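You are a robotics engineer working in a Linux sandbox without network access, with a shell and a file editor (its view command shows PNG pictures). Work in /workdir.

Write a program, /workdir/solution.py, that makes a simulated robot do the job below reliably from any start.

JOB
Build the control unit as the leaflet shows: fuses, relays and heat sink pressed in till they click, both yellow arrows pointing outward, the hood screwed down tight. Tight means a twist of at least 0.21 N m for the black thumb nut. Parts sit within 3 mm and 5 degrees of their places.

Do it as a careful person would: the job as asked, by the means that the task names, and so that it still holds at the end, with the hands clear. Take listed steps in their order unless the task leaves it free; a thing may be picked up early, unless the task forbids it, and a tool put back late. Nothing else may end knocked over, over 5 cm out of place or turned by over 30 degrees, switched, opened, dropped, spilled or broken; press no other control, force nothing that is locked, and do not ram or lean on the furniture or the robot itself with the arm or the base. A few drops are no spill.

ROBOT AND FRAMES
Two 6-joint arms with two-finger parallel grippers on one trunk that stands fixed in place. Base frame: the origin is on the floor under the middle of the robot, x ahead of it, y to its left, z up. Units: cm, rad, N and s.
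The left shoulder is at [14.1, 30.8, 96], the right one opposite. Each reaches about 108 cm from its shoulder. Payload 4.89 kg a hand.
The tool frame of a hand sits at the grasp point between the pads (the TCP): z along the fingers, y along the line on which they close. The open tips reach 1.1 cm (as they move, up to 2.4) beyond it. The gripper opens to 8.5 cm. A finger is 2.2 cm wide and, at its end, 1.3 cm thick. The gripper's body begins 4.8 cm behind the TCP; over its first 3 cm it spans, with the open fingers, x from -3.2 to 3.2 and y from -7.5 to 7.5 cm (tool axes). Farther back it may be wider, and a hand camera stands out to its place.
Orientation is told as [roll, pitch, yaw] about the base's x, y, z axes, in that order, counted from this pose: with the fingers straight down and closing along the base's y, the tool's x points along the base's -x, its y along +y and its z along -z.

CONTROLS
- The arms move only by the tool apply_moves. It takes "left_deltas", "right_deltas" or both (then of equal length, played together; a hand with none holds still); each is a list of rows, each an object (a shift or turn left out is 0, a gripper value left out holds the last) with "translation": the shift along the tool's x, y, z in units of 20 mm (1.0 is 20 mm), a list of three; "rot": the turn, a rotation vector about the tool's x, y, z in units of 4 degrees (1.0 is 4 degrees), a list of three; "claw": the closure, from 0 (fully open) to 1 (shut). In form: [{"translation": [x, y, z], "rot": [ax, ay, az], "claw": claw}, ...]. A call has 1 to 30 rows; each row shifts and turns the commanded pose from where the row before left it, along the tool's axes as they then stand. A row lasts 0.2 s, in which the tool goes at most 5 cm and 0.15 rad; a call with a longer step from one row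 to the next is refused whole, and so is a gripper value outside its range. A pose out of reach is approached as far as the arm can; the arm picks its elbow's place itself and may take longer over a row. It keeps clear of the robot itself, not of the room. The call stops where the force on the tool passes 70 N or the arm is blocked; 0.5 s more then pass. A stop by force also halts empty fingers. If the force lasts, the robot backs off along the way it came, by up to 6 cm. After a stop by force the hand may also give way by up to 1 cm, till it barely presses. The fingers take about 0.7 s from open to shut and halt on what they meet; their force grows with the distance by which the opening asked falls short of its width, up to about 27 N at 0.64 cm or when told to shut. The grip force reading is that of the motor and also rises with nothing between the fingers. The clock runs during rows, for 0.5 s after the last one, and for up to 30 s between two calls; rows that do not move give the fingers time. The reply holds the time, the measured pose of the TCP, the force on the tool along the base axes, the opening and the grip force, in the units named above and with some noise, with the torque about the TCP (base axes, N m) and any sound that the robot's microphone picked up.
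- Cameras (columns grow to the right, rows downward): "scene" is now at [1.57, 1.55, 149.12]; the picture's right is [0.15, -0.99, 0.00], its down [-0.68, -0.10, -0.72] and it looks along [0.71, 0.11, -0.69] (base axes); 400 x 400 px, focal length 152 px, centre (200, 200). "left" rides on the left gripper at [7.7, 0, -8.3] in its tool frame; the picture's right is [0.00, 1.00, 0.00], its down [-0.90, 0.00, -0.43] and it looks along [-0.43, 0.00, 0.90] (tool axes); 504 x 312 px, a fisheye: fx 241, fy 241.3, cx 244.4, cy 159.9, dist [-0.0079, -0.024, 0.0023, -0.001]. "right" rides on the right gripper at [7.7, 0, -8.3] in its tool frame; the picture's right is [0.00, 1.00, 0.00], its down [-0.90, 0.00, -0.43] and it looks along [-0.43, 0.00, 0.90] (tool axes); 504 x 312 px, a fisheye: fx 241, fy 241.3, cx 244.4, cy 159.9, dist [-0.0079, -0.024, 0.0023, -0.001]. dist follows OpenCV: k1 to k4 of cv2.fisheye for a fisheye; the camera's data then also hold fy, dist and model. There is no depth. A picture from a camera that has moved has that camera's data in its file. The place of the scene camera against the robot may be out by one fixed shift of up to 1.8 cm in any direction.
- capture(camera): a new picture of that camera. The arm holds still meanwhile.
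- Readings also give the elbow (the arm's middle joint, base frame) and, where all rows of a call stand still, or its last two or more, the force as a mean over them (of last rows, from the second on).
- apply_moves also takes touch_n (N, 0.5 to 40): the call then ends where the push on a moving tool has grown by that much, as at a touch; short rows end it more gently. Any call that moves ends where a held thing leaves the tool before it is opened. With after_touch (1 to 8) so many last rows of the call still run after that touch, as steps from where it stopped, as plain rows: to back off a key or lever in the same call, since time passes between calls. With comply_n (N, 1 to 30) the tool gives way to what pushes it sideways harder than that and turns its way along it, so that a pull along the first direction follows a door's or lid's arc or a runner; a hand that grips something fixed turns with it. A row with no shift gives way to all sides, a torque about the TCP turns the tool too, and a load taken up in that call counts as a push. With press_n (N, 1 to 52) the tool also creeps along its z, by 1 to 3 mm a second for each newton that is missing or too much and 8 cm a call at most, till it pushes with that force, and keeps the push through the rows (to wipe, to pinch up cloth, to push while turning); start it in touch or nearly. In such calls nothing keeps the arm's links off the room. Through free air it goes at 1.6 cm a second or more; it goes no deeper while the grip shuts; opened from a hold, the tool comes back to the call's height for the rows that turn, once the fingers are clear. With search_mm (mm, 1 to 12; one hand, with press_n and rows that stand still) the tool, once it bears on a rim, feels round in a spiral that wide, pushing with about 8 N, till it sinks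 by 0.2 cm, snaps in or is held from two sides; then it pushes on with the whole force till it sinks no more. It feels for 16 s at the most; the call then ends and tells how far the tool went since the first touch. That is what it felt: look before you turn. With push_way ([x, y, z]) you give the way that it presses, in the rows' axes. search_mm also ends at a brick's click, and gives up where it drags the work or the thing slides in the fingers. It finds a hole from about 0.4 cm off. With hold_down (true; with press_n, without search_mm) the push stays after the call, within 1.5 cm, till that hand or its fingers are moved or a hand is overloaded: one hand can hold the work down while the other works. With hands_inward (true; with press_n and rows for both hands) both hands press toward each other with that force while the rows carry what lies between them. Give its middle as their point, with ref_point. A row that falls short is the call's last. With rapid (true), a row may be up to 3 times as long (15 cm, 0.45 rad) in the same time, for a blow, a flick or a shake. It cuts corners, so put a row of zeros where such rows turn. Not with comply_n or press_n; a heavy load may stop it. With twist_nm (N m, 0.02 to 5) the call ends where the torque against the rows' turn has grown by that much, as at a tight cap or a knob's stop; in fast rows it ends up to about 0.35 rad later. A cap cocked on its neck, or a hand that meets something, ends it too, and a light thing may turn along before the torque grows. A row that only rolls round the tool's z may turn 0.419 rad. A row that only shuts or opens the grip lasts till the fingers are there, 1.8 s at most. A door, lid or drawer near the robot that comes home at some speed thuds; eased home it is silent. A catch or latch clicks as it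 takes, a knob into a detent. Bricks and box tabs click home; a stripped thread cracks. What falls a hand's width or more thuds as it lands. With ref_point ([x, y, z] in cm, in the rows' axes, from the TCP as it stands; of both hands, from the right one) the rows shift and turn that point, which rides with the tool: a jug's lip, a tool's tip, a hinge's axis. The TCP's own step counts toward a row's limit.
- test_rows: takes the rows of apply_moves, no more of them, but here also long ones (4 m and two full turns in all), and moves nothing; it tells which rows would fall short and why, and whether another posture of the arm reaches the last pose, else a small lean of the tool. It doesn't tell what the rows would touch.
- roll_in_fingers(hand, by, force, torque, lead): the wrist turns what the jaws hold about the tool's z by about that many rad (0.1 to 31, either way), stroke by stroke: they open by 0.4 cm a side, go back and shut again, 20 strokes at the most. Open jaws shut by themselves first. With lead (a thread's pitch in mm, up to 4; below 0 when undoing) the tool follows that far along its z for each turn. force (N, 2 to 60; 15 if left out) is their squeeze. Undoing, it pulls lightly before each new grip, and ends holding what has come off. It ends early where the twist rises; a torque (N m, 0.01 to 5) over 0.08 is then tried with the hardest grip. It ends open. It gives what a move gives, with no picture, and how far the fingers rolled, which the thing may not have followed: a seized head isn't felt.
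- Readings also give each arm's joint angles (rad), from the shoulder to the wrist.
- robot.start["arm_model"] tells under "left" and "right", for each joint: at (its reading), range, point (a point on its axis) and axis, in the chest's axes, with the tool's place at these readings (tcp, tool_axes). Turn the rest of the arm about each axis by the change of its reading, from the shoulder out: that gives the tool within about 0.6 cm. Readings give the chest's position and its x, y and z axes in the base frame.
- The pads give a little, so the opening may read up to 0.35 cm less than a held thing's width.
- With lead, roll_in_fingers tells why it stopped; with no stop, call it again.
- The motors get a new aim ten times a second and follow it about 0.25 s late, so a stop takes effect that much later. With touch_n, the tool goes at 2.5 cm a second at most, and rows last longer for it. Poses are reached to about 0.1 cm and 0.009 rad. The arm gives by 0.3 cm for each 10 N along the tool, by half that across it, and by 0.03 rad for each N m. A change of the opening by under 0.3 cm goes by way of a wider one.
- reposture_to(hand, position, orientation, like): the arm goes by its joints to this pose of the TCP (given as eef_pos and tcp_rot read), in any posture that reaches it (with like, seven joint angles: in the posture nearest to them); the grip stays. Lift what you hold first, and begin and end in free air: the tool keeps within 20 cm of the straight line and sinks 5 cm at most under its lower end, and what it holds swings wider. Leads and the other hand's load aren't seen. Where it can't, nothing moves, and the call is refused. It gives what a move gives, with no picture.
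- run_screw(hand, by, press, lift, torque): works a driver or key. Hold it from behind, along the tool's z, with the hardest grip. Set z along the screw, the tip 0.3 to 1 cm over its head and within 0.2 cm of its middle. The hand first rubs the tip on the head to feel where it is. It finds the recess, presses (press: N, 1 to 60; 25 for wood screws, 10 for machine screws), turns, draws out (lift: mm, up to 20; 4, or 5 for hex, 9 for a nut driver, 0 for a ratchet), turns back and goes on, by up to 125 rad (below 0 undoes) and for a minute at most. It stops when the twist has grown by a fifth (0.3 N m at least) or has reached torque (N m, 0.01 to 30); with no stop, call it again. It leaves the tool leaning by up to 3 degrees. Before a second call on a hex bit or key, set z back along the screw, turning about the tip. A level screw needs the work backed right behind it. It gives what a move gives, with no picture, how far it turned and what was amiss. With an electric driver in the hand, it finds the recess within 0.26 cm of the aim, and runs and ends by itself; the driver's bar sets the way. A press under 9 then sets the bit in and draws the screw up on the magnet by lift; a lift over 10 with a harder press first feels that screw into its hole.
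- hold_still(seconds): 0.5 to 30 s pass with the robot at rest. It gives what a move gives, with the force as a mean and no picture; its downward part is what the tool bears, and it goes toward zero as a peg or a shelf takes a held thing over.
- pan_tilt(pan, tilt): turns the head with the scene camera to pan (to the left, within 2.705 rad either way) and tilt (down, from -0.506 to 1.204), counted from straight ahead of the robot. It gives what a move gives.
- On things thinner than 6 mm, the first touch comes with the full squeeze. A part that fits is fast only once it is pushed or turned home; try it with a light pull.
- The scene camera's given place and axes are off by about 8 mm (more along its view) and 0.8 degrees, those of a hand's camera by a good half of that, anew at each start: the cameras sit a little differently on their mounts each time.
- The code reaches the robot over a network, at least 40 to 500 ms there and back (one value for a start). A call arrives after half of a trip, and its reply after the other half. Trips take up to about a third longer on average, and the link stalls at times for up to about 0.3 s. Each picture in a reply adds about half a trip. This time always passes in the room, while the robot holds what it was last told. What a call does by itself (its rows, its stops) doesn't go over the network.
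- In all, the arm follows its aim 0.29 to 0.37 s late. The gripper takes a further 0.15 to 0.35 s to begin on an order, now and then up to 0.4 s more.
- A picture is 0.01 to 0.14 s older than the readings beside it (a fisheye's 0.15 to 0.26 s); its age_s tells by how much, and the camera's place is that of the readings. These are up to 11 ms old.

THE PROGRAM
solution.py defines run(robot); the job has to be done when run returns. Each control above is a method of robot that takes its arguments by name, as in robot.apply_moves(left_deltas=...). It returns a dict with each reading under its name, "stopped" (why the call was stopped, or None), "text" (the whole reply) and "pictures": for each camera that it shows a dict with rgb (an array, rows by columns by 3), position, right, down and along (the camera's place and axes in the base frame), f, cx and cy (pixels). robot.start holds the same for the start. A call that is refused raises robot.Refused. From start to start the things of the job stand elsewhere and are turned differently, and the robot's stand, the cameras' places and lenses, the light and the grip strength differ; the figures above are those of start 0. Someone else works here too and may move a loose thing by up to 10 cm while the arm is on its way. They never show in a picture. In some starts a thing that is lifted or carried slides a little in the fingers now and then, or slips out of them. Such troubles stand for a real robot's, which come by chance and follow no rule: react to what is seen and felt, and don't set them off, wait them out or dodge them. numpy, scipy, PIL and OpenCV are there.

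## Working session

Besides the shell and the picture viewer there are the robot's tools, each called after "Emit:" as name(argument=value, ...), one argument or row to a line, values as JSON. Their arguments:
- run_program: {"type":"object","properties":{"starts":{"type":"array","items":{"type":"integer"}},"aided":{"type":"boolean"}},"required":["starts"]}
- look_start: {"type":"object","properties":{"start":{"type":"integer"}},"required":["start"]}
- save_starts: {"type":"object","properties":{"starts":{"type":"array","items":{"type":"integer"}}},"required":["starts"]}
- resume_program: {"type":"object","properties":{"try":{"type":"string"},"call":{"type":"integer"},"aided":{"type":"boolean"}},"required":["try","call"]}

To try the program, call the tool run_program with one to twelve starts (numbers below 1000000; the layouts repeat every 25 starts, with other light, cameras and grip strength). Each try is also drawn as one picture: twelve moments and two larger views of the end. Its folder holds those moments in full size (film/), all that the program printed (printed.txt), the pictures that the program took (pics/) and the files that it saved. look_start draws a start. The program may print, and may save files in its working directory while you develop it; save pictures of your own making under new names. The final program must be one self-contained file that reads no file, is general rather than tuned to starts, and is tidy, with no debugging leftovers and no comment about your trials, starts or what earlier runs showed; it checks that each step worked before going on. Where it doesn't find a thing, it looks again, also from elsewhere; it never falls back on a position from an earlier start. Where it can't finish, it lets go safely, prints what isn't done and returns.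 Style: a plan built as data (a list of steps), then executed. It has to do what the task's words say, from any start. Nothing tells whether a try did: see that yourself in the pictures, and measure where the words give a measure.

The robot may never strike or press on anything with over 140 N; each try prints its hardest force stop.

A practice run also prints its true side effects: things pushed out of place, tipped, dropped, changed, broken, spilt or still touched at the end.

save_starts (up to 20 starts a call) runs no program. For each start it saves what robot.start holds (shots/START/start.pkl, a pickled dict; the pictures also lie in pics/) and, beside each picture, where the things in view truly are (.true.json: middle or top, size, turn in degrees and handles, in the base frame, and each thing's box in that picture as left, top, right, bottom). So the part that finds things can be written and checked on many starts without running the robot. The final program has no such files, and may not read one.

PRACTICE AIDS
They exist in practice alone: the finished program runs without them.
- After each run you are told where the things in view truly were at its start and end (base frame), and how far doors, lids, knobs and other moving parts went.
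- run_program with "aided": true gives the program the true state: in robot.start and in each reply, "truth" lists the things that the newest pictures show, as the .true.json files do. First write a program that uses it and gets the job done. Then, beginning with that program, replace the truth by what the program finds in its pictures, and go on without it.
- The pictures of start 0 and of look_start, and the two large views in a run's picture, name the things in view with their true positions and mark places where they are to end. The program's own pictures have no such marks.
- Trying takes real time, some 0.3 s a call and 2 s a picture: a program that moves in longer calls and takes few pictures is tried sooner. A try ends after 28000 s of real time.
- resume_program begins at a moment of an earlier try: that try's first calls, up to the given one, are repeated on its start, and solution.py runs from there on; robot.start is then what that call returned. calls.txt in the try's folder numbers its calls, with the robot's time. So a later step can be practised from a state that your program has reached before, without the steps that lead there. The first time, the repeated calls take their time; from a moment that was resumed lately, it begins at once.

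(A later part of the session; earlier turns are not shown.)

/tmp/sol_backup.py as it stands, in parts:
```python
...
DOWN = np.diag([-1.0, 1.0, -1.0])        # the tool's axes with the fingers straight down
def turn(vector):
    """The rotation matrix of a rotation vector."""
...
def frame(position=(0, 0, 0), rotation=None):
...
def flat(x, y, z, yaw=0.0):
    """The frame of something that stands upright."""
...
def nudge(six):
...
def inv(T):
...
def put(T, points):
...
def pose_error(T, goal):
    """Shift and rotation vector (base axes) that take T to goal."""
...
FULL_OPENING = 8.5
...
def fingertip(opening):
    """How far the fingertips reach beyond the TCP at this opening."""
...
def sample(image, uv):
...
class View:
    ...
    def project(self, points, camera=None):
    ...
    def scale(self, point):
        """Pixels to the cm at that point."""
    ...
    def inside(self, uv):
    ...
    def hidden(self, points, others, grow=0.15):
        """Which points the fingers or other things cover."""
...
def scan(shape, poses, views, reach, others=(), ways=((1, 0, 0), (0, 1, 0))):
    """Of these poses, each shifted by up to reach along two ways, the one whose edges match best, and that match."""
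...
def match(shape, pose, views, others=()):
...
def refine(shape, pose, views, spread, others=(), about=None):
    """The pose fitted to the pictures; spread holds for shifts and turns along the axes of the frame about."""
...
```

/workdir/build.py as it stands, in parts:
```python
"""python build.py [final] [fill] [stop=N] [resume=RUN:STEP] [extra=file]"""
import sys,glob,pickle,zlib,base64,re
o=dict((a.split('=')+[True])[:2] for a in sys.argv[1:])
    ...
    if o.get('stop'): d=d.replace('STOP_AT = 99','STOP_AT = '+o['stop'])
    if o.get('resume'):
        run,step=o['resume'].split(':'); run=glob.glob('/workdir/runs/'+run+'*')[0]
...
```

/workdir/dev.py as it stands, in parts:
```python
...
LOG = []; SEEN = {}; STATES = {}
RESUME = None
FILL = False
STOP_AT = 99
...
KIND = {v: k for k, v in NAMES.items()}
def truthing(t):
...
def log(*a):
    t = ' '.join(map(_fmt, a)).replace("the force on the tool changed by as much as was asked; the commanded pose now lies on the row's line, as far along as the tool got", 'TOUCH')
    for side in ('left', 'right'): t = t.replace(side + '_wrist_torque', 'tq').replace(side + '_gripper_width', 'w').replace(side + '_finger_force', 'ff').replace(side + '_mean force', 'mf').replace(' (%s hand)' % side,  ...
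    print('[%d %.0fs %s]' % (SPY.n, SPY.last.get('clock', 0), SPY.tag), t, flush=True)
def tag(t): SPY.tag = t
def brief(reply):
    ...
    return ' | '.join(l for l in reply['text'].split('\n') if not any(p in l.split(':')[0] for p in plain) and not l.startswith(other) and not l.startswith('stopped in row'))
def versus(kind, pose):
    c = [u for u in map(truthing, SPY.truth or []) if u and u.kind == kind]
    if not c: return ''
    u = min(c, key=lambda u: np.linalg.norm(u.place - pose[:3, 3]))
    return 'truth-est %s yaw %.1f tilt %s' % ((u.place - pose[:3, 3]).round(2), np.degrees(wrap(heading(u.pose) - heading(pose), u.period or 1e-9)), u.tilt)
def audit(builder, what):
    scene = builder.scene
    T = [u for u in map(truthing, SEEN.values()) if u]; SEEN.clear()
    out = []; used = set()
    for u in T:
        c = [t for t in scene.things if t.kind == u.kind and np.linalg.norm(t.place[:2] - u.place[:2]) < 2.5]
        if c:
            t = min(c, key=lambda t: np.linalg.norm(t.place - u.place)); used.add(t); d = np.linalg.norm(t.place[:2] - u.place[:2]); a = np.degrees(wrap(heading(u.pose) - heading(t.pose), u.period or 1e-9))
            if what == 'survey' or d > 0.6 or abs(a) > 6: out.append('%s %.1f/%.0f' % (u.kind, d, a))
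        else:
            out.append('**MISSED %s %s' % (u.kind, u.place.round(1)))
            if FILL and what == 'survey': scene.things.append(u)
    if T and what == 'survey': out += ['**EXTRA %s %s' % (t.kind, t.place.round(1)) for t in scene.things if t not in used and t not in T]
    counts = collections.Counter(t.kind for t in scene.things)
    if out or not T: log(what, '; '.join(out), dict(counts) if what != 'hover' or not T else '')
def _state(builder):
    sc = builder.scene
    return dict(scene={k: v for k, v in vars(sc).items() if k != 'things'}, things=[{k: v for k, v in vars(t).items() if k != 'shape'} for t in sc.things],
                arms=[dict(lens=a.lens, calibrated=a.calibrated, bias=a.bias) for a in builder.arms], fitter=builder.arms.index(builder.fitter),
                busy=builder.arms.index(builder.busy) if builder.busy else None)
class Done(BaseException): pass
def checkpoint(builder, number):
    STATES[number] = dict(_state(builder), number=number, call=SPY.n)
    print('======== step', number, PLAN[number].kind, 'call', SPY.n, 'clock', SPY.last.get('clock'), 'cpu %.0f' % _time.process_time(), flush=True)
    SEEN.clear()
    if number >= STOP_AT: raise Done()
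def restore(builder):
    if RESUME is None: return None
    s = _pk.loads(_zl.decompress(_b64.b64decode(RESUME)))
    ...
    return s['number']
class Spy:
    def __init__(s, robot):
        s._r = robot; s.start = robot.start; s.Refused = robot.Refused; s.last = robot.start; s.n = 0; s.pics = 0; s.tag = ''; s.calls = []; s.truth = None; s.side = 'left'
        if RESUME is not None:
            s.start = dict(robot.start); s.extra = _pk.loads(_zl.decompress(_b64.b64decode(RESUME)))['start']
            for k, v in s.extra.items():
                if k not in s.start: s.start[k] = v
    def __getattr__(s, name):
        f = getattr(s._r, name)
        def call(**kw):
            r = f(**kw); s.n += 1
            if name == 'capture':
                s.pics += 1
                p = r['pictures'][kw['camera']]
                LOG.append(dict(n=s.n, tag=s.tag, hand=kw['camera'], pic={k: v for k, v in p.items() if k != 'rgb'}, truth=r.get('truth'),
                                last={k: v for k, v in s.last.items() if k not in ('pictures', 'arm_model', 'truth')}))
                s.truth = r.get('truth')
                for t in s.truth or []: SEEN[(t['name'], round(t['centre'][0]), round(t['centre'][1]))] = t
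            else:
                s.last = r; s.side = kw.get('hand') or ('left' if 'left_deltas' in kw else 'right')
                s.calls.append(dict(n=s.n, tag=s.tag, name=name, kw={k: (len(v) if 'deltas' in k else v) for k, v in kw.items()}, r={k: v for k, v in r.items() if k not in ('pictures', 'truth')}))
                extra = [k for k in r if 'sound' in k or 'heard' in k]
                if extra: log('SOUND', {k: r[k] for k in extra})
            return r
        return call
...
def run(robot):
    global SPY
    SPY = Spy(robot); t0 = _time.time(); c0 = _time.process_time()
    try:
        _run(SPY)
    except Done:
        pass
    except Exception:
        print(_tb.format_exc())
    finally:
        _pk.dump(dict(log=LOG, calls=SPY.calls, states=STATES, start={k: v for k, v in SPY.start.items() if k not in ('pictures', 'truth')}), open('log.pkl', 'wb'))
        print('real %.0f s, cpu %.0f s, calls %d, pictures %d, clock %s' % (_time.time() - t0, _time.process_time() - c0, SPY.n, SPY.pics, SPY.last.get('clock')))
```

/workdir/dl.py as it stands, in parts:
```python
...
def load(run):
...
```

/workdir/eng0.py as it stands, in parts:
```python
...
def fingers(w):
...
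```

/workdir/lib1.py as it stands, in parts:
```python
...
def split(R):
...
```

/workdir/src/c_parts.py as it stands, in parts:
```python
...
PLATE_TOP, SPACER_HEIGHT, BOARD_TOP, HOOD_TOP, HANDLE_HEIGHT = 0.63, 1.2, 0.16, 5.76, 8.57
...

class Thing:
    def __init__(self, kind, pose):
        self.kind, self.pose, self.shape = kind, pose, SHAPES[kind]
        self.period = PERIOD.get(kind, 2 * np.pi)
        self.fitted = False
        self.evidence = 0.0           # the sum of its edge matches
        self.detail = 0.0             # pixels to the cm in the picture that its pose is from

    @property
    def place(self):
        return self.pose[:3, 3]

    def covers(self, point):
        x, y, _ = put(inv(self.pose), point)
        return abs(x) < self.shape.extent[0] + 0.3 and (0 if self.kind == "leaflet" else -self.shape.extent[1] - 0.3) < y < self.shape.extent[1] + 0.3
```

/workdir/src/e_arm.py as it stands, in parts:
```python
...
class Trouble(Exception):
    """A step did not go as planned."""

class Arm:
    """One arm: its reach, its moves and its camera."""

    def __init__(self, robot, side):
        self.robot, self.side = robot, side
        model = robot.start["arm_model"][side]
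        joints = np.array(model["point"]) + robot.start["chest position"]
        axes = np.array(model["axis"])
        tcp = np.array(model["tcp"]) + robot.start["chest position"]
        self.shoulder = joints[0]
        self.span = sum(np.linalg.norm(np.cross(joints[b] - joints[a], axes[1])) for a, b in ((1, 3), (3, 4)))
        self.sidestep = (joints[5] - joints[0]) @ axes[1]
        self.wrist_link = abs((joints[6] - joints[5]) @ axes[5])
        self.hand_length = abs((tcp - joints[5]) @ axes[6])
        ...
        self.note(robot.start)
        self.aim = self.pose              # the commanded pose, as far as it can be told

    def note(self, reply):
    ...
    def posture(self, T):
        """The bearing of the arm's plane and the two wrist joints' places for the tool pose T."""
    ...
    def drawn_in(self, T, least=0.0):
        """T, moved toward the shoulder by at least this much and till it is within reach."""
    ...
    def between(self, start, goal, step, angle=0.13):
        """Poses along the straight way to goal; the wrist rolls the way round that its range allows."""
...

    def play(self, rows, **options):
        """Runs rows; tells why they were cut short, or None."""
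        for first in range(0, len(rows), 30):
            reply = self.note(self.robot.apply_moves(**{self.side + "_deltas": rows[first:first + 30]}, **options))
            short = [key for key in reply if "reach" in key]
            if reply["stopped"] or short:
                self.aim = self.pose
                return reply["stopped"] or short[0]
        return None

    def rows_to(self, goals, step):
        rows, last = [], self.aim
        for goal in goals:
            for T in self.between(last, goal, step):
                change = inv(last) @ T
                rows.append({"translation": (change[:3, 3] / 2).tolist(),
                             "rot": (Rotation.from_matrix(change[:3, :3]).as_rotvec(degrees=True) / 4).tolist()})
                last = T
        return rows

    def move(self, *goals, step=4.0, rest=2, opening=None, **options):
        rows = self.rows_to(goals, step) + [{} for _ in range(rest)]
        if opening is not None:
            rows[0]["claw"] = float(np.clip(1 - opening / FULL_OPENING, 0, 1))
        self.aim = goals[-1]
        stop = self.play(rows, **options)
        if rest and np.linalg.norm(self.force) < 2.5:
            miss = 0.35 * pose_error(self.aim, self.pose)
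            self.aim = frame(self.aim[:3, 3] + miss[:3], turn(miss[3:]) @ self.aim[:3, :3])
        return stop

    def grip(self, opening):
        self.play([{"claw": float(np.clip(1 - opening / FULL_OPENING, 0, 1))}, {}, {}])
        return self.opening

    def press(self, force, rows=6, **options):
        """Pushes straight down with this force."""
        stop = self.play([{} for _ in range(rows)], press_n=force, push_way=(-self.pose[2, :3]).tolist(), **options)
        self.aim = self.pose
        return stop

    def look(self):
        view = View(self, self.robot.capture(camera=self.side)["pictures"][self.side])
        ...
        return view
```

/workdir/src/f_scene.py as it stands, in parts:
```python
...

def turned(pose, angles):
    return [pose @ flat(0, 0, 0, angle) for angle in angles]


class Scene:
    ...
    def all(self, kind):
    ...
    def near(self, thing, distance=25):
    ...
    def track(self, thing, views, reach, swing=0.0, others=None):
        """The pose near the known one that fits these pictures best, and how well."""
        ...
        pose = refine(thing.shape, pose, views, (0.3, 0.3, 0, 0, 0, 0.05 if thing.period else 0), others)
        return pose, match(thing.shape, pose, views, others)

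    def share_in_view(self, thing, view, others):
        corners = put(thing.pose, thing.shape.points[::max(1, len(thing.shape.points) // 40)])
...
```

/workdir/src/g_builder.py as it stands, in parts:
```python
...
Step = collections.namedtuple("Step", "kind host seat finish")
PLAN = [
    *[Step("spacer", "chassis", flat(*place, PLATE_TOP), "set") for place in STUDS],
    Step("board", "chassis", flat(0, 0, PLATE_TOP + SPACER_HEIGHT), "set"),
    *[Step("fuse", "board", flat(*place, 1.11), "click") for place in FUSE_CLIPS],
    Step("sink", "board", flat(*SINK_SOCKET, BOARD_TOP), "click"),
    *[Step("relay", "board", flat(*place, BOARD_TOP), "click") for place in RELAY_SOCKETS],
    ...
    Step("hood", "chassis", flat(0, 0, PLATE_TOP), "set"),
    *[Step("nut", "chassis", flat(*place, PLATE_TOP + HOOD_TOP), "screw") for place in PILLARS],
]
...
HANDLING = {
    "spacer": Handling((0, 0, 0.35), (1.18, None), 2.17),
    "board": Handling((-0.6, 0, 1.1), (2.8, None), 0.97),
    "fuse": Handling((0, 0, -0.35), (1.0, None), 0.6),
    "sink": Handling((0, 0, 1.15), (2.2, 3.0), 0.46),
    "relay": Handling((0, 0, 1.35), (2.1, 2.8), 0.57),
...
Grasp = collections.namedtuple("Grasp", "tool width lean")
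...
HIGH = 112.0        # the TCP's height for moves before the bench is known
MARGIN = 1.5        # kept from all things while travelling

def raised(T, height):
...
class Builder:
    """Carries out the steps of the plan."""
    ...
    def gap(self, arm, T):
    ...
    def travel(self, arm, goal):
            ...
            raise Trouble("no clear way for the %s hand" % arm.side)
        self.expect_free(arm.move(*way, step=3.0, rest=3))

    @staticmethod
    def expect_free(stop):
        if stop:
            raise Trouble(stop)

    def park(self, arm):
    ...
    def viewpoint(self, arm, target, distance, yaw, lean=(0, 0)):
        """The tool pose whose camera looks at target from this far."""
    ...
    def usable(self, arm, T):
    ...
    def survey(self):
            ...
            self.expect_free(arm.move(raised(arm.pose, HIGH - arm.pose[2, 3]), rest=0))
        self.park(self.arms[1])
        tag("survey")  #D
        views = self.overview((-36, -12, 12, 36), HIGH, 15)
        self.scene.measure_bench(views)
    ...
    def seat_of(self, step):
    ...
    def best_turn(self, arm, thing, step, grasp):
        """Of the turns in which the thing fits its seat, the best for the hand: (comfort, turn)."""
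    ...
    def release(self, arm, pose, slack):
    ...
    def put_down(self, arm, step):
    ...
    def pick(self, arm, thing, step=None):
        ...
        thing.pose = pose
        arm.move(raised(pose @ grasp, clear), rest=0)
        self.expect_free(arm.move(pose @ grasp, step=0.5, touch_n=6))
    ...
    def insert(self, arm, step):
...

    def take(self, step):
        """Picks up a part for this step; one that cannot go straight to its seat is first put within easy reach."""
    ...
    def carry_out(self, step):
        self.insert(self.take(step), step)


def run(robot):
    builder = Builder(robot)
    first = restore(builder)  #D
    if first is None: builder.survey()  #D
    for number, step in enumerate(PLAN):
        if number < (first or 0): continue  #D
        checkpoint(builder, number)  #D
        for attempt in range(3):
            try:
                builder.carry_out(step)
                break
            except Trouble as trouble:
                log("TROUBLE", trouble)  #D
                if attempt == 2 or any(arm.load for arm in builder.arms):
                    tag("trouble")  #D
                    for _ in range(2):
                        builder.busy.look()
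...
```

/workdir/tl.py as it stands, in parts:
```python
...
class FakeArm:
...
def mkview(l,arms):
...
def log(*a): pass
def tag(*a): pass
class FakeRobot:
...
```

View /tmp/a.png

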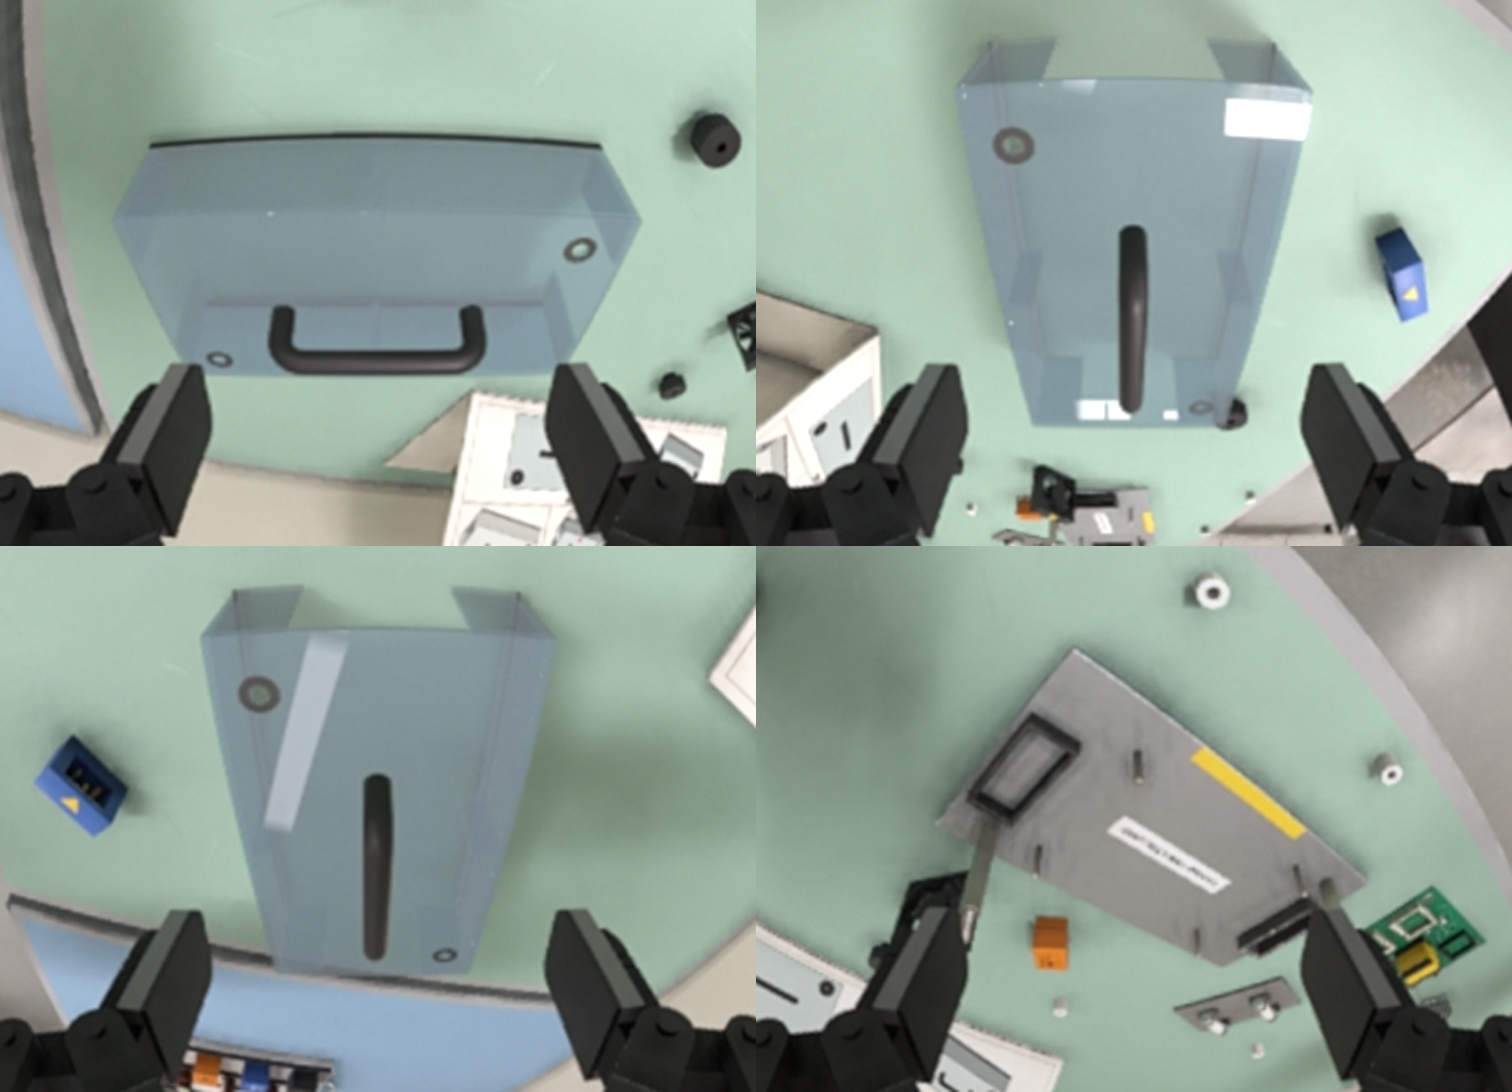

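```bash
cd /workdir && python - <<'E'
import re
p='src/e_arm.py'; s=open(p).read()
s=s.replace('''class Arm:
    """One arm''','''GRAIN = np.array([0.1] * 3 + [np.radians(0.5)] * 3)        # the arm follows its aim in steps of this size


class Arm:
    """One arm''')
s=s.replace('''        self.aim = self.pose              # the commanded pose, as far as it can be told
''','')
i=s.index('    def play(self'); j=s.index('    def look(self')
s=s[:i]+'''    def play(self, rows, **options):
        """Runs rows; tells why they were cut short, or None."""
        for first in range(0, len(rows), 30):
            reply = self.note(self.robot.apply_moves(**{self.side + "_deltas": rows[first:first + 30]}, **options))
            stop = reply["stopped"] or next((key for key in reply if "reach" in key), None)
            if stop and "left the tool" in stop and self.load:
                raise Trouble("the %s has slipped out" % self.load.kind)
            if stop:
                return stop
        return None

    def move(self, *goals, step=4.0, rest=2, **options):
        rows, last = [], self.pose
        for goal in goals:
            for T in self.between(last, goal, step):
                change = inv(last) @ T
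                rows.append({"translation": (change[:3, 3] / 2).tolist(),
                             "rot": (Rotation.from_matrix(change[:3, :3]).as_rotvec(degrees=True) / 4).tolist()})
                last = T
        return self.play(rows + [{} for _ in range(rest)], **options)

    def go(self, *goals, **options):
        """A move that should meet nothing."""
        stop = self.move(*goals, **options)
        if stop:
            raise Trouble(stop)

    def correct(self, pose, goal):
        """Takes pose, which rides with the tool, to goal in whole steps; tells whether it was off."""
        error = pose_error(pose, goal) / GRAIN
        change = np.trunc(error + 0.35 * np.sign(error)) * GRAIN
        if change.any():
            self.go(frame(pose[:3, 3] + change[:3], turn(change[3:]) @ pose[:3, :3]) @ inv(pose) @ self.pose, step=0.5, rest=3)
        return change.any()

    def grip(self, opening):
        self.play([{"claw": float(np.clip(1 - opening / FULL_OPENING, 0, 1))}, {}, {}])

    def press(self, force, rows, **options):
        """Pushes straight down with this force."""
        return self.play([{} for _ in range(rows)], press_n=force, push_way=(-self.pose[2, :3]).tolist(), **options)

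'''+s[j:]
open(p,'w').write(s)

p='src/f_scene.py'; s=open(p).read()
s=s.replace('''def turned(pose, angles):''','''def arrow_way(view, thing):
    """Above zero where the yellow arrow on top points along the thing's x, below zero where against it, else 0."""
    x, y = np.meshgrid(np.linspace(-1, 1, 41) * thing.shape.extent[0], np.linspace(-1.2, 1.2, 25))
    points = put(thing.pose, np.stack([x, y, np.full(x.shape, thing.shape.extent[2])], -1))
    colour = np.log(sample(view.image, view.project(points)) + 8)
    warmth = colour[..., 0] - colour[..., 2]
    yellow = warmth > (np.percentile(warmth, 97) + max(np.percentile(warmth, 30), 0)) / 2
    if np.percentile(warmth, 97) < 0.4 or view.hidden(points[yellow], ()).any():
        return 0
    off = x[yellow] - x[yellow].mean()
    skew = (off ** 3).mean() / (off ** 2).mean() ** 1.5
    return skew if abs(skew) > 0.15 else 0


def turned(pose, angles):''')
s=s.replace('''        return pose, match(thing.shape, pose, views, others)

    def share_in_view''','''        if thing.kind in ARROWED and views[0].scale(thing.place) > 8 and arrow_way(views[0], Thing(thing.kind, pose)) < 0:
            pose = pose @ flat(0, 0, 0, np.pi)
        return pose, match(thing.shape, pose, views, others)

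    def shift_unit(self, change):
        for thing in self.things:
            if thing.fitted:
                thing.pose = change @ thing.pose

    def share_in_view''')
open(p,'w').write(s)
p='src/c_parts.py'; s=open(p).read()
s=s.replace('''

class Thing:''','''ARROWED = ("inlet", "fan")


class Thing:''')
open(p,'w').write(s)

p='src/g_builder.py'; s=open(p).read()
s=s.replace('''Step("nut", "chassis", flat(*place, PLATE_TOP + HOOD_TOP), "screw")''','''Step("nut", "hood", flat(*place, HOOD_TOP), "screw")''')
s=s.replace('''        self.expect_free(arm.move(*way, step=3.0, rest=3))

    @staticmethod
    def expect_free(stop):
        if stop:
            raise Trouble(stop)
''','''        arm.go(*way, step=3.0, rest=3)
''')
s=re.sub(r'self\.expect_free\(arm\.move\((.*)\)\)\n',r'arm.go(\1)\n',s)
s=s.replace('''        self.park(self.arms[1])
        tag''','''        self.park(self.arms[1])
        self.busy = self.arms[0]
        tag''')
i=s.index('        arm.move(raised(pose @ grasp, clear), rest=0)'); j=s.index('    def take(self')
s=s[:i]+'''        arm.correct(arm.pose, raised(pose @ grasp, arm.pose[2, 3] - (pose @ grasp)[2, 3]))
        arm.go(raised(arm.pose, (pose @ grasp)[2, 3] - arm.pose[2, 3]), step=0.5, touch_n=6)
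        arm.grip(0)
        log("gripped", arm.opening, arm.force, pose_error(arm.pose, pose @ grasp))  #D
        if abs(arm.opening + 0.15 - width) > 0.35:
            raise Trouble("the fingers did not close on the %s" % thing.kind)
        slide = put(inv(pose @ grasp), arm.pose[:3, 3]) * (1, 0, 1)
        arm.load, arm.hold, arm.width = thing, inv(grasp @ frame(slide)), width
        scene.things.remove(thing)
        arm.go(raised(arm.pose, 2.0), step=1.0)
        tag("held " + thing.kind)  #D
        self.check_hold(arm, arm.look())

    def check_hold(self, arm, view):
        """Notices where the load has slid in the fingers."""
        thing = arm.load
        if arm.opening < arm.width - 0.5:
            raise Trouble("the %s has slipped out" % thing.kind)
        thing.pose = view.tool @ arm.hold
        keep(hold=arm.hold, kind=thing.kind, lens=arm.lens)  #D
        pads = view.tool @ frame((0, 0, fingertip(arm.width) - 0.5))
        poses = [pads @ nudge((0, 0, 0, 0, pitch, 0)) @ inv(pads) @ thing.pose for pitch in (0, -0.05, 0.05, -0.1, 0.1)]
        pose = scan(thing.shape, poses, [view], 0.5, ways=view.tool[:3, [0, 2]].T)[0]
        pose = refine(thing.shape, pose, [view], (0.1, 0.03, 0.1, 0, 0.03, 0.005), about=pads)
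        same = refine(thing.shape, thing.pose, [view], (0.02, 0.02, 0.02, 0, 0.003, 0.003), about=pads)
        qualities = [match(thing.shape, T, [view]) for T in (same, pose)]
        log("hold", arm.opening, np.array(qualities), pose_error(arm.hold, inv(view.tool) @ pose), versus(thing.kind, thing.pose, view.tool))  #D
        if qualities[1] > qualities[0] + 0.12:
            brag("SLID")  #D
            thing.pose, arm.hold = pose, inv(view.tool) @ pose

    # ------------------------------------------------------------ fitting

    def follow_unit(self, step, view, more=()):
        """Measures where the thing that takes this step's part stands now."""
        host = self.scene.all(step.host)[0]
        others = [thing for thing in self.scene.near(host) if thing.fitted] + list(more)
        pose, quality = self.scene.track(host, [view], 0.3, 0.01, others)
        log("host", quality, pose_error(host.pose, pose), versus(host.kind, pose))  #D
        if quality < 0.3:
            pose, quality = self.scene.track(host, [view], 1.2, 0.12, others)
            log("host wide", quality, pose_error(host.pose, pose), versus(host.kind, pose))  #D
            brag("WIDE")  #D
        if quality < 0.25:
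            raise Trouble("the %s is not where it was" % step.host)
        self.scene.shift_unit(pose @ inv(host.pose))

    def align(self, arm, step, angle):
        """Brings the load straight over its seat, by pictures that show both."""
        for _ in range(4):
            view = arm.look()
            self.check_hold(arm, view)
            self.follow_unit(step, view, [arm.load])
            goal = raised(self.seat_of(step), self.above_seat(arm, step)) @ flat(0, 0, 0, angle)
            log("align", pose_error(arm.load.pose, goal))  #D
            if not arm.correct(arm.load.pose, goal):
                break

    def above_seat(self, arm, step):
        return (arm.pose @ arm.hold)[2, 3] - self.seat_of(step)[2, 3]

    def push_home(self, arm, step):
        """Lowers the load and pushes it; tells whether it is home."""
        def home():
            return "snap" in arm.sounds if step.finish == "click" else self.above_seat(arm, step) < HOME[step.finish]

        arm.sounds = ""
        stop = arm.move(raised(arm.pose, -self.above_seat(arm, step) - 0.4), step=0.2, touch_n=4)
        log("lowered", stop, self.above_seat(arm, step), arm.force, brief(arm.reply))  #D
        brag("t%.2f" % self.above_seat(arm, step))  #D
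        for force in PUSHES[step.finish]:
            if not home():
                stop = arm.press(force, 12)
                log("pressed", force, stop, self.above_seat(arm, step), arm.force, brief(arm.reply))  #D
                brag("p%.2f" % self.above_seat(arm, step))  #D
        return home()

    def screw_down(self, arm, step):
        for _ in range(9):
            arm.note(self.robot.roll_in_fingers(hand=arm.side, by=5.2, force=15, torque=0.3, lead=2.5))
            log("rolled", self.above_seat(arm, step), arm.force, arm.reply["stopped"], brief(arm.reply))  #D
            tag("rolled nut"); arm.look(); log(versus("nut", self.seat_of(step)))  #D
            brag("r%.2f" % self.above_seat(arm, step))  #D
            if arm.reply["stopped"]:
                break

    def fit(self, arm, step):
        thing, entry = arm.load, HANDLING[step.kind].entry
        angle = self.best_turn(arm, thing, step, Grasp(inv(arm.hold), arm.width, 0))[1]
        tag("seat " + thing.kind)  #D
        goal = self.seat_of(step) @ flat(0, 0, 0, angle) @ inv(arm.hold)
        for lift in entry + 0.7 + np.arange(12):
            if self.gap(arm, raised(goal, lift)) > 0.2:
                break
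        self.travel(arm, raised(goal, lift))
        self.align(arm, step, angle)
        if lift > entry + 1:
            arm.go(raised(arm.pose, entry + 0.7 - self.above_seat(arm, step)), step=0.5, touch_n=6, rest=3)
            self.align(arm, step, angle)
        aligned = arm.pose
        for offset in PROBES:
            if any(offset):
                brag("probe")  #D
                tag("stuck " + thing.kind); arm.look(); log(versus(thing.kind, self.seat_of(step), arm.pose))  #D
                arm.go(raised(arm.pose, aligned[2, 3] - arm.pose[2, 3]), step=0.5, rest=0)
                self.align(arm, step, angle)
                arm.go(arm.pose @ frame((*offset, 0)), step=0.5, rest=3)
            if self.push_home(arm, step):
                break
        else:
            raise Trouble("the %s does not go in" % thing.kind)
        if step.finish == "screw":
            self.screw_down(arm, step)
        thing.fitted = True
        self.release(arm, self.seat_of(step) @ flat(0, 0, 0, angle), 0.4)
        self.inspect(arm, step, thing)

    def inspect(self, arm, step, thing):
        self.travel(arm, arm.drawn_in(raised(arm.pose, 5)))
        arm.grip(FULL_OPENING)
        tag("done " + thing.kind)  #D
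        view = arm.look()
        self.follow_unit(step, view)
        others = self.scene.near(thing)
        keep(pose=thing.pose, kind=thing.kind, lens=arm.lens)  #D
        pose = refine(thing.shape, thing.pose, [view], (0.05, 0.05, 0.4, 0.05, 0.05, 0.02), others)
        log("done", match(thing.shape, pose, [view], others), pose_error(thing.pose, pose), versus(thing.kind, thing.pose), arm.sounds)  #D
        if thing.kind in ARROWED: log("arrow", arrow_way(view, thing))  #D

    def recover(self, step):
        arm = self.busy
        if arm.load and arm.opening > arm.width - 0.5:
            arm.go(raised(arm.pose, 3), step=1.0)
            self.put_down(arm, step)
        else:
            lost, arm.load = arm.load, None
            arm.grip(arm.opening + 1)
            arm.go(raised(arm.pose, 3), step=1.0)
            if lost: after_slip(self, arm, lost)  #D
        arm.grip(FULL_OPENING)

'''+s[j:]
s=s.replace('self.insert(self.take(step), step)','self.fit(self.take(step), step)')
s=s.replace('''MARGIN = 1.5 ''','''HOME = {"set": 0.35, "screw": 1.6}
PUSHES = {"set": (7, 9), "click": (9, 14, 19), "screw": (5,)}
PROBES = [(0, 0), (0.15, 0), (-0.15, 0), (0, 0.12), (0, -0.12), (0.3, 0), (-0.3, 0)]
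MARGIN = 1.5 ''')
i=s.index('def run(robot)')
s=s[:i]+'''def run(robot):
    builder = Builder(robot)
    builder.survey()
    for number, step in enumerate(PLAN):
        if checkpoint(builder, number): continue  #D
        for attempt in range(4):
            try:
                builder.carry_out(step)
                break
            except Trouble as trouble:
                log("TROUBLE", trouble); brag("TROUBLE(%s)" % str(trouble)[:50])  #D
                if attempt == 3:
                    raise
                builder.recover(step)
    builder.park(builder.fitter)
'''
open(p,'w').write(s)

p='dev.py'; s=open(p).read()
s=s.replace('''    print('[%d %.0fs %s]' % (SPY.n, SPY.last.get('clock', 0), SPY.tag), t, flush=True)''','''    LINES.append('[%d %.0fs %s] %s' % (SPY.n, SPY.last.get('clock', 0), SPY.tag, t))
LINES = []; BRAG = []; ONLY = None
def brag(t): BRAG.append(t)
def keep(**k): LOG[-1].setdefault('kept', {}).update(k)
def after_slip(builder, arm, lost):
    tag('slip'); place = (arm.pose @ arm.hold)[:3, 3] * (1, 1, 0) + (0, 0, builder.scene.level + 1)
    arm.grip(FULL_OPENING); arm.look()
    out = arm.posture(frame(place, DOWN))[0]
    for swing in (0, 1.6, -1.6):
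        for more in (0, 4, 8):
            T = arm.drawn_in(builder.viewpoint(arm, place, 22 + more, out + swing))
            if builder.usable(arm, T):
                builder.travel(arm, T); arm.look(); keep(lens=arm.lens, place=place, things=[(t.kind, t.pose, t.fitted) for t in builder.scene.things], kind=lost.kind, hold=arm.hold); break
    c = [t for t in SPY.truth or [] if KIND.get(t['name']) == lost.kind and not any(k.kind == lost.kind and np.linalg.norm(k.place[:2] - t['centre'][:2]) < 1 for k in builder.scene.things)]
    if not c: brag('not seen'); raise Done()
    t = min(c, key=lambda t: np.linalg.norm(t['centre'] - place)); u = truthing(t)
    local = put(inv(builder.scene.all('chassis')[0].pose), t['centre'])
    log('slipped', t, place, local); brag('fell %s tilt %s' % (local.round(1), t.get('tilt')))
    if u.tilt > 10 and u.kind != 'fuse': raise Done()
    builder.scene.things.append(u)''')
s=s.replace('''def versus(kind, pose):''','''def versus(kind, pose, tool=None):''')
s=s.replace('''(u.place - pose[:3, 3]).round(2)''','''((u.place - pose[:3, 3]) @ (np.eye(3) if tool is None else tool[:3, :3])).round(2)''')
i=s.index('def _state(builder)'); j=s.index('class Spy')
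s=s[:i]+'''class Done(BaseException): pass
def checkpoint(builder, number):
    if ONLY and PLAN[number].kind not in ONLY: return True
    STATES[number] = dict(call=SPY.n, level=builder.scene.level, bench=builder.scene.bench, size=builder.scene.size, lens=[a.lens for a in builder.arms], things=[(t.kind, t.pose, t.fitted) for t in builder.scene.things])
    LINES.append('======== step %d %s cpu %.0f' % (number, PLAN[number].kind, _time.process_time())); brag('|' + PLAN[number].kind[:3])
    SEEN.clear()
    if number >= STOP_AT: raise Done()
'''+s[j:]
i=s.index("        if RESUME is not None:"); j=s.index("    def __getattr__")
s=s[:i]+s[j:]
s=s.replace("RESUME = None\n","")
s=s.replace("if extra: log('SOUND', {k: r[k] for k in extra})","if extra: log('SOUND', {k: r[k] for k in extra}); brag(str(r[extra[0]]))")
s=s.replace("        print(_tb.format_exc())","        LINES.append(_tb.format_exc()); brag('CRASH ' + _tb.format_exc()[-300:])")
s=s.replace("        print('real %.0f s","        open('dev.txt', 'w').write('\\n'.join(LINES) + '\\n'); print(' '.join(BRAG))\n        print('real %.0f s")
s=s.replace("out.append('**MISSED %s %s' % (u.kind, u.place.round(1)))","out.append('**MISSED %s %s' % (u.kind, u.place.round(1)))\n            if what == 'survey': brag('missed-' + u.kind)")
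open(p,'w').write(s)
p='build.py'; s=open(p).read()
i=s.index("    if o.get('resume')"); j=s.index("    s+=d")
s=s[:i]+"    if o.get('only'): d=d.replace('ONLY = None','ONLY = %r'%o['only'].split(','))\n"+s[j:]
s=s.replace('[resume=RUN:STEP]','[only=hood,nut]')
open(p,'w').write(s)
E
sed -i 's/^def tag(\*a): pass/def tag(*a): pass\ndef brag(*a): pass\ndef keep(**a): pass/' tl.py
cat > /tmp/ar.py <<'E'
import sys; sys.path.insert(0,'/workdir')
from tl import *
for run in ['010_start17','012_start2','012_start5','012_start30']:
    d=load(run); import re
    txt=open(glob.glob('/workdir/runs/'+run+'*')[0]+'/printed.txt').read()
    arms={'left':FakeArm(),'right':FakeArm()}
    for side,x in re.findall(r'calibration (\w+) \[([^\]]*)\]',txt): arms[side]=FakeArm([float(v) for v in x.split()][:6])
    out=[]
    for l in d['log']:
        v=None
        for t in l['truth'] or []:
            u=truthing(t)
            if u and u.kind in ARROWED and l['n']>27:
                v=v or mkview(l,arms)
                if u.kind=='fan': u.pose=u.pose@flat(0,0,0,np.pi)
                if v.scale(u.place)>7 and v.inside(v.project(u.place)): out.append('%s%d/%.0f:%.2f'%(u.kind[0],l['n'],v.scale(u.place),arrow_way(v,u)))
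    print(run,' '.join(out))
E
python /tmp/ar.py
```

```text
010_start17 i29/9:0.31 i32/12:0.36 i37/12:0.36 f39/8:0.00 i39/11:0.00 i41/12:0.00 f47/7:0.00 i47/9:0.00 f49/9:0.16 f59/9:0.00 i59/16:0.55 f61/9:0.00 i61/16:0.53 f63/9:0.00 i63/16:0.50 f65/9:0.00 i65/16:0.54 f67/9:0.00 i67/19:0.50 f73/8:0.00 i73/12:0.48 f75/11:0.43 f78/16:0.48 f83/16:0.49 f85/13:0.00 i85/12:0.44 f87/13:0.00 i87/12:0.40 f89/14:0.00 i89/13:0.43 f95/11:0.32 i95/10:0.40 f107/10:0.00 i107/12:0.41 f109/10:0.00 i109/12:0.41 f111/10:0.00 i111/12:0.38 f113/10:0.00 i113/12:0.43 f116/10:0.00 f122/9:0.00 i122/10:0.36 f135/10:0.00 i135/11:0.00 f137/10:0.00 i137/11:0.00 f139/11:0.00 i139/11:0.00 f145/8:0.00 i145/9:0.00 f150/7:0.00 f155/7:0.00 f157/11:0.28 i157/12:0.45 f159/11:0.23 i159/12:0.40 f161/11:0.22 i161/12:0.40 f163/11:0.26 i163/13:0.43 f165/12:0.26 i165/13:0.44 f167/12:0.26 i167/13:0.44 f169/12:0.28 i169/13:0.44 f171/12:0.23 i171/13:0.42 f177/9:0.23 i177/10:0.36 f189/11:0.20 i189/13:0.48 f191/11:0.21 i191/13:0.47 f193/11:0.21 i193/13:0.47 f195/10:0.19 i195/13:0.42 f198/11:0.19 i198/13:0.50 f200/11:0.20 i200/14:0.51 f202/11:0.20 i202/14:0.47 f204/11:0.20 i204/14:0.51 f206/11:0.20 i206/14:0.48 f212/9:0.19 i212/10:0.41
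012_start2 f30/11:0.00 i30/16:0.52 f35/10:0.00 i35/16:0.49 i50/12:0.46 i53/17:0.53 i58/17:0.54 f60/8:0.00 i60/9:0.00 f62/8:0.00 i62/9:0.00 f64/8:0.00 i64/9:0.00 f67/8:0.00 i67/9:0.00 f70/8:0.00 f76/7:0.00 i76/8:0.00 f78/9:0.00 f81/11:0.00 f86/11:0.00 f88/10:0.22 i88/9:0.00 f90/10:0.25 i90/9:0.00 f92/10:0.24 i92/9:0.00 f95/11:0.31 i95/10:0.00 f101/9:0.17 i101/8:0.28 f127/7:0.00 f139/10:0.00 f141/10:0.00 f143/10:0.00 f145/10:0.00 f148/10:0.00 f154/8:0.19 f166/9:0.26 i166/8:0.00 f168/9:0.24 i168/9:0.00 f170/9:0.28 i170/9:0.00 f172/9:0.27 i172/9:0.00 f174/9:0.28 i174/9:0.00 f176/9:0.30 i176/9:0.00 f178/9:0.34 i178/9:0.00 f180/9:0.36 i180/9:0.00 f186/8:0.00 i186/7:0.00 f198/8:0.29 i198/8:0.00 f200/8:0.31 i200/8:0.00 f202/8:0.26 i202/8:0.00 f205/8:0.31 i205/8:0.00 f207/8:0.30 i207/8:0.00 f209/8:0.33 i209/8:0.00 f211/8:0.35 i211/8:0.00 f213/8:0.31 i213/8:0.00 f215/8:0.32 i215/8:0.00 f217/8:0.35 i217/8:0.00 f223/7:0.00 i223/7:0.00 f235/8:0.00 i235/10:0.34 f237/8:0.00 i237/11:0.34 f239/8:0.00 i239/11:0.32 f242/8:0.00 i242/11:0.28 f244/8:0.00 i244/11:0.33 f246/8:0.00 i246/11:0.38 f248/8:0.00 i248/11:0.35 f250/8:0.00 i250/11:0.37 i252/11:0.38 i254/11:0.34 f260/7:0.00 i260/9:0.26 f262/9:0.00 f265/12:0.00 f270/12:0.00 f272/8:0.00 f274/8:0.00 f276/8:0.00 f278/8:0.00 f280/8:0.00 f282/8:0.00 f284/8:0.00 f286/8:0.00 f288/8:0.00 f294/7:0.00
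012_start5 f57/8:0.00 f62/8:0.00
012_start30 f58/8:-0.22 f63/8:-0.20 i314/12:0.39 i317/15:0.34 i322/17:0.26 f328/8:0.00 i328/10:0.41 f331/9:0.00 i331/14:0.47 f336/9:0.00 i336/16:0.48 i339/16:0.48 i341/16:0.51 i343/16:0.51 i346/16:0.51 i352/11:0.32 f354/10:0.26 f357/13:0.37 f362/14:0.38 f364/14:0.42 i364/9:0.19 f366/14:0.40 i366/9:0.20 f368/14:0.44 i368/9:0.22 f370/14:0.46 i370/9:0.22 f376/10:0.24 i376/8:0.00 i378/8:0.25 f388/9:0.00 i388/8:0.00 f390/12:0.00 i390/9:0.00 f392/12:0.00 i392/9:0.00 f394/12:0.00 i394/9:0.00 f396/14:0.00 i396/9:0.00 f402/9:0.00 i402/8:0.00 i404/10:0.00 i407/13:0.38 i412/13:0.40 f414/10:0.00 i414/8:0.00 f416/10:0.00 i416/8:0.00 f418/10:0.00 i418/8:0.00 f420/10:0.00 i420/8:0.00 f422/12:0.00 i422/8:0.00 f424/10:0.00 i424/9:0.00 f426/10:0.00 i426/9:0.00 f428/10:0.00 i428/9:0.00 f433/8:0.00 i433/7:0.00 i435/8:0.00 f445/9:0.00 i445/11:0.00 f447/9:0.00 i447/11:0.00 f449/9:0.00 i449/12:0.00 f452/10:0.00 i452/13:0.00 f454/10:0.00 i454/13:0.00
```

```bash
cd /workdir && sed -i 's/views\[0\].scale(thing.place) > 8 and arrow_way/views[0].scale(thing.place) > 9 and arrow_way/' src/f_scene.py && python build.py fill && python -m pyflakes solution.py 2>/dev/null | head; grep -n "aim\b\|expect_free" src/*.py
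```

```text
1519 lines
src/e_arm.py:9:GRAIN = np.array([0.1] * 3 + [np.radians(0.5)] * 3)        # the arm follows its aim in steps of this size
```

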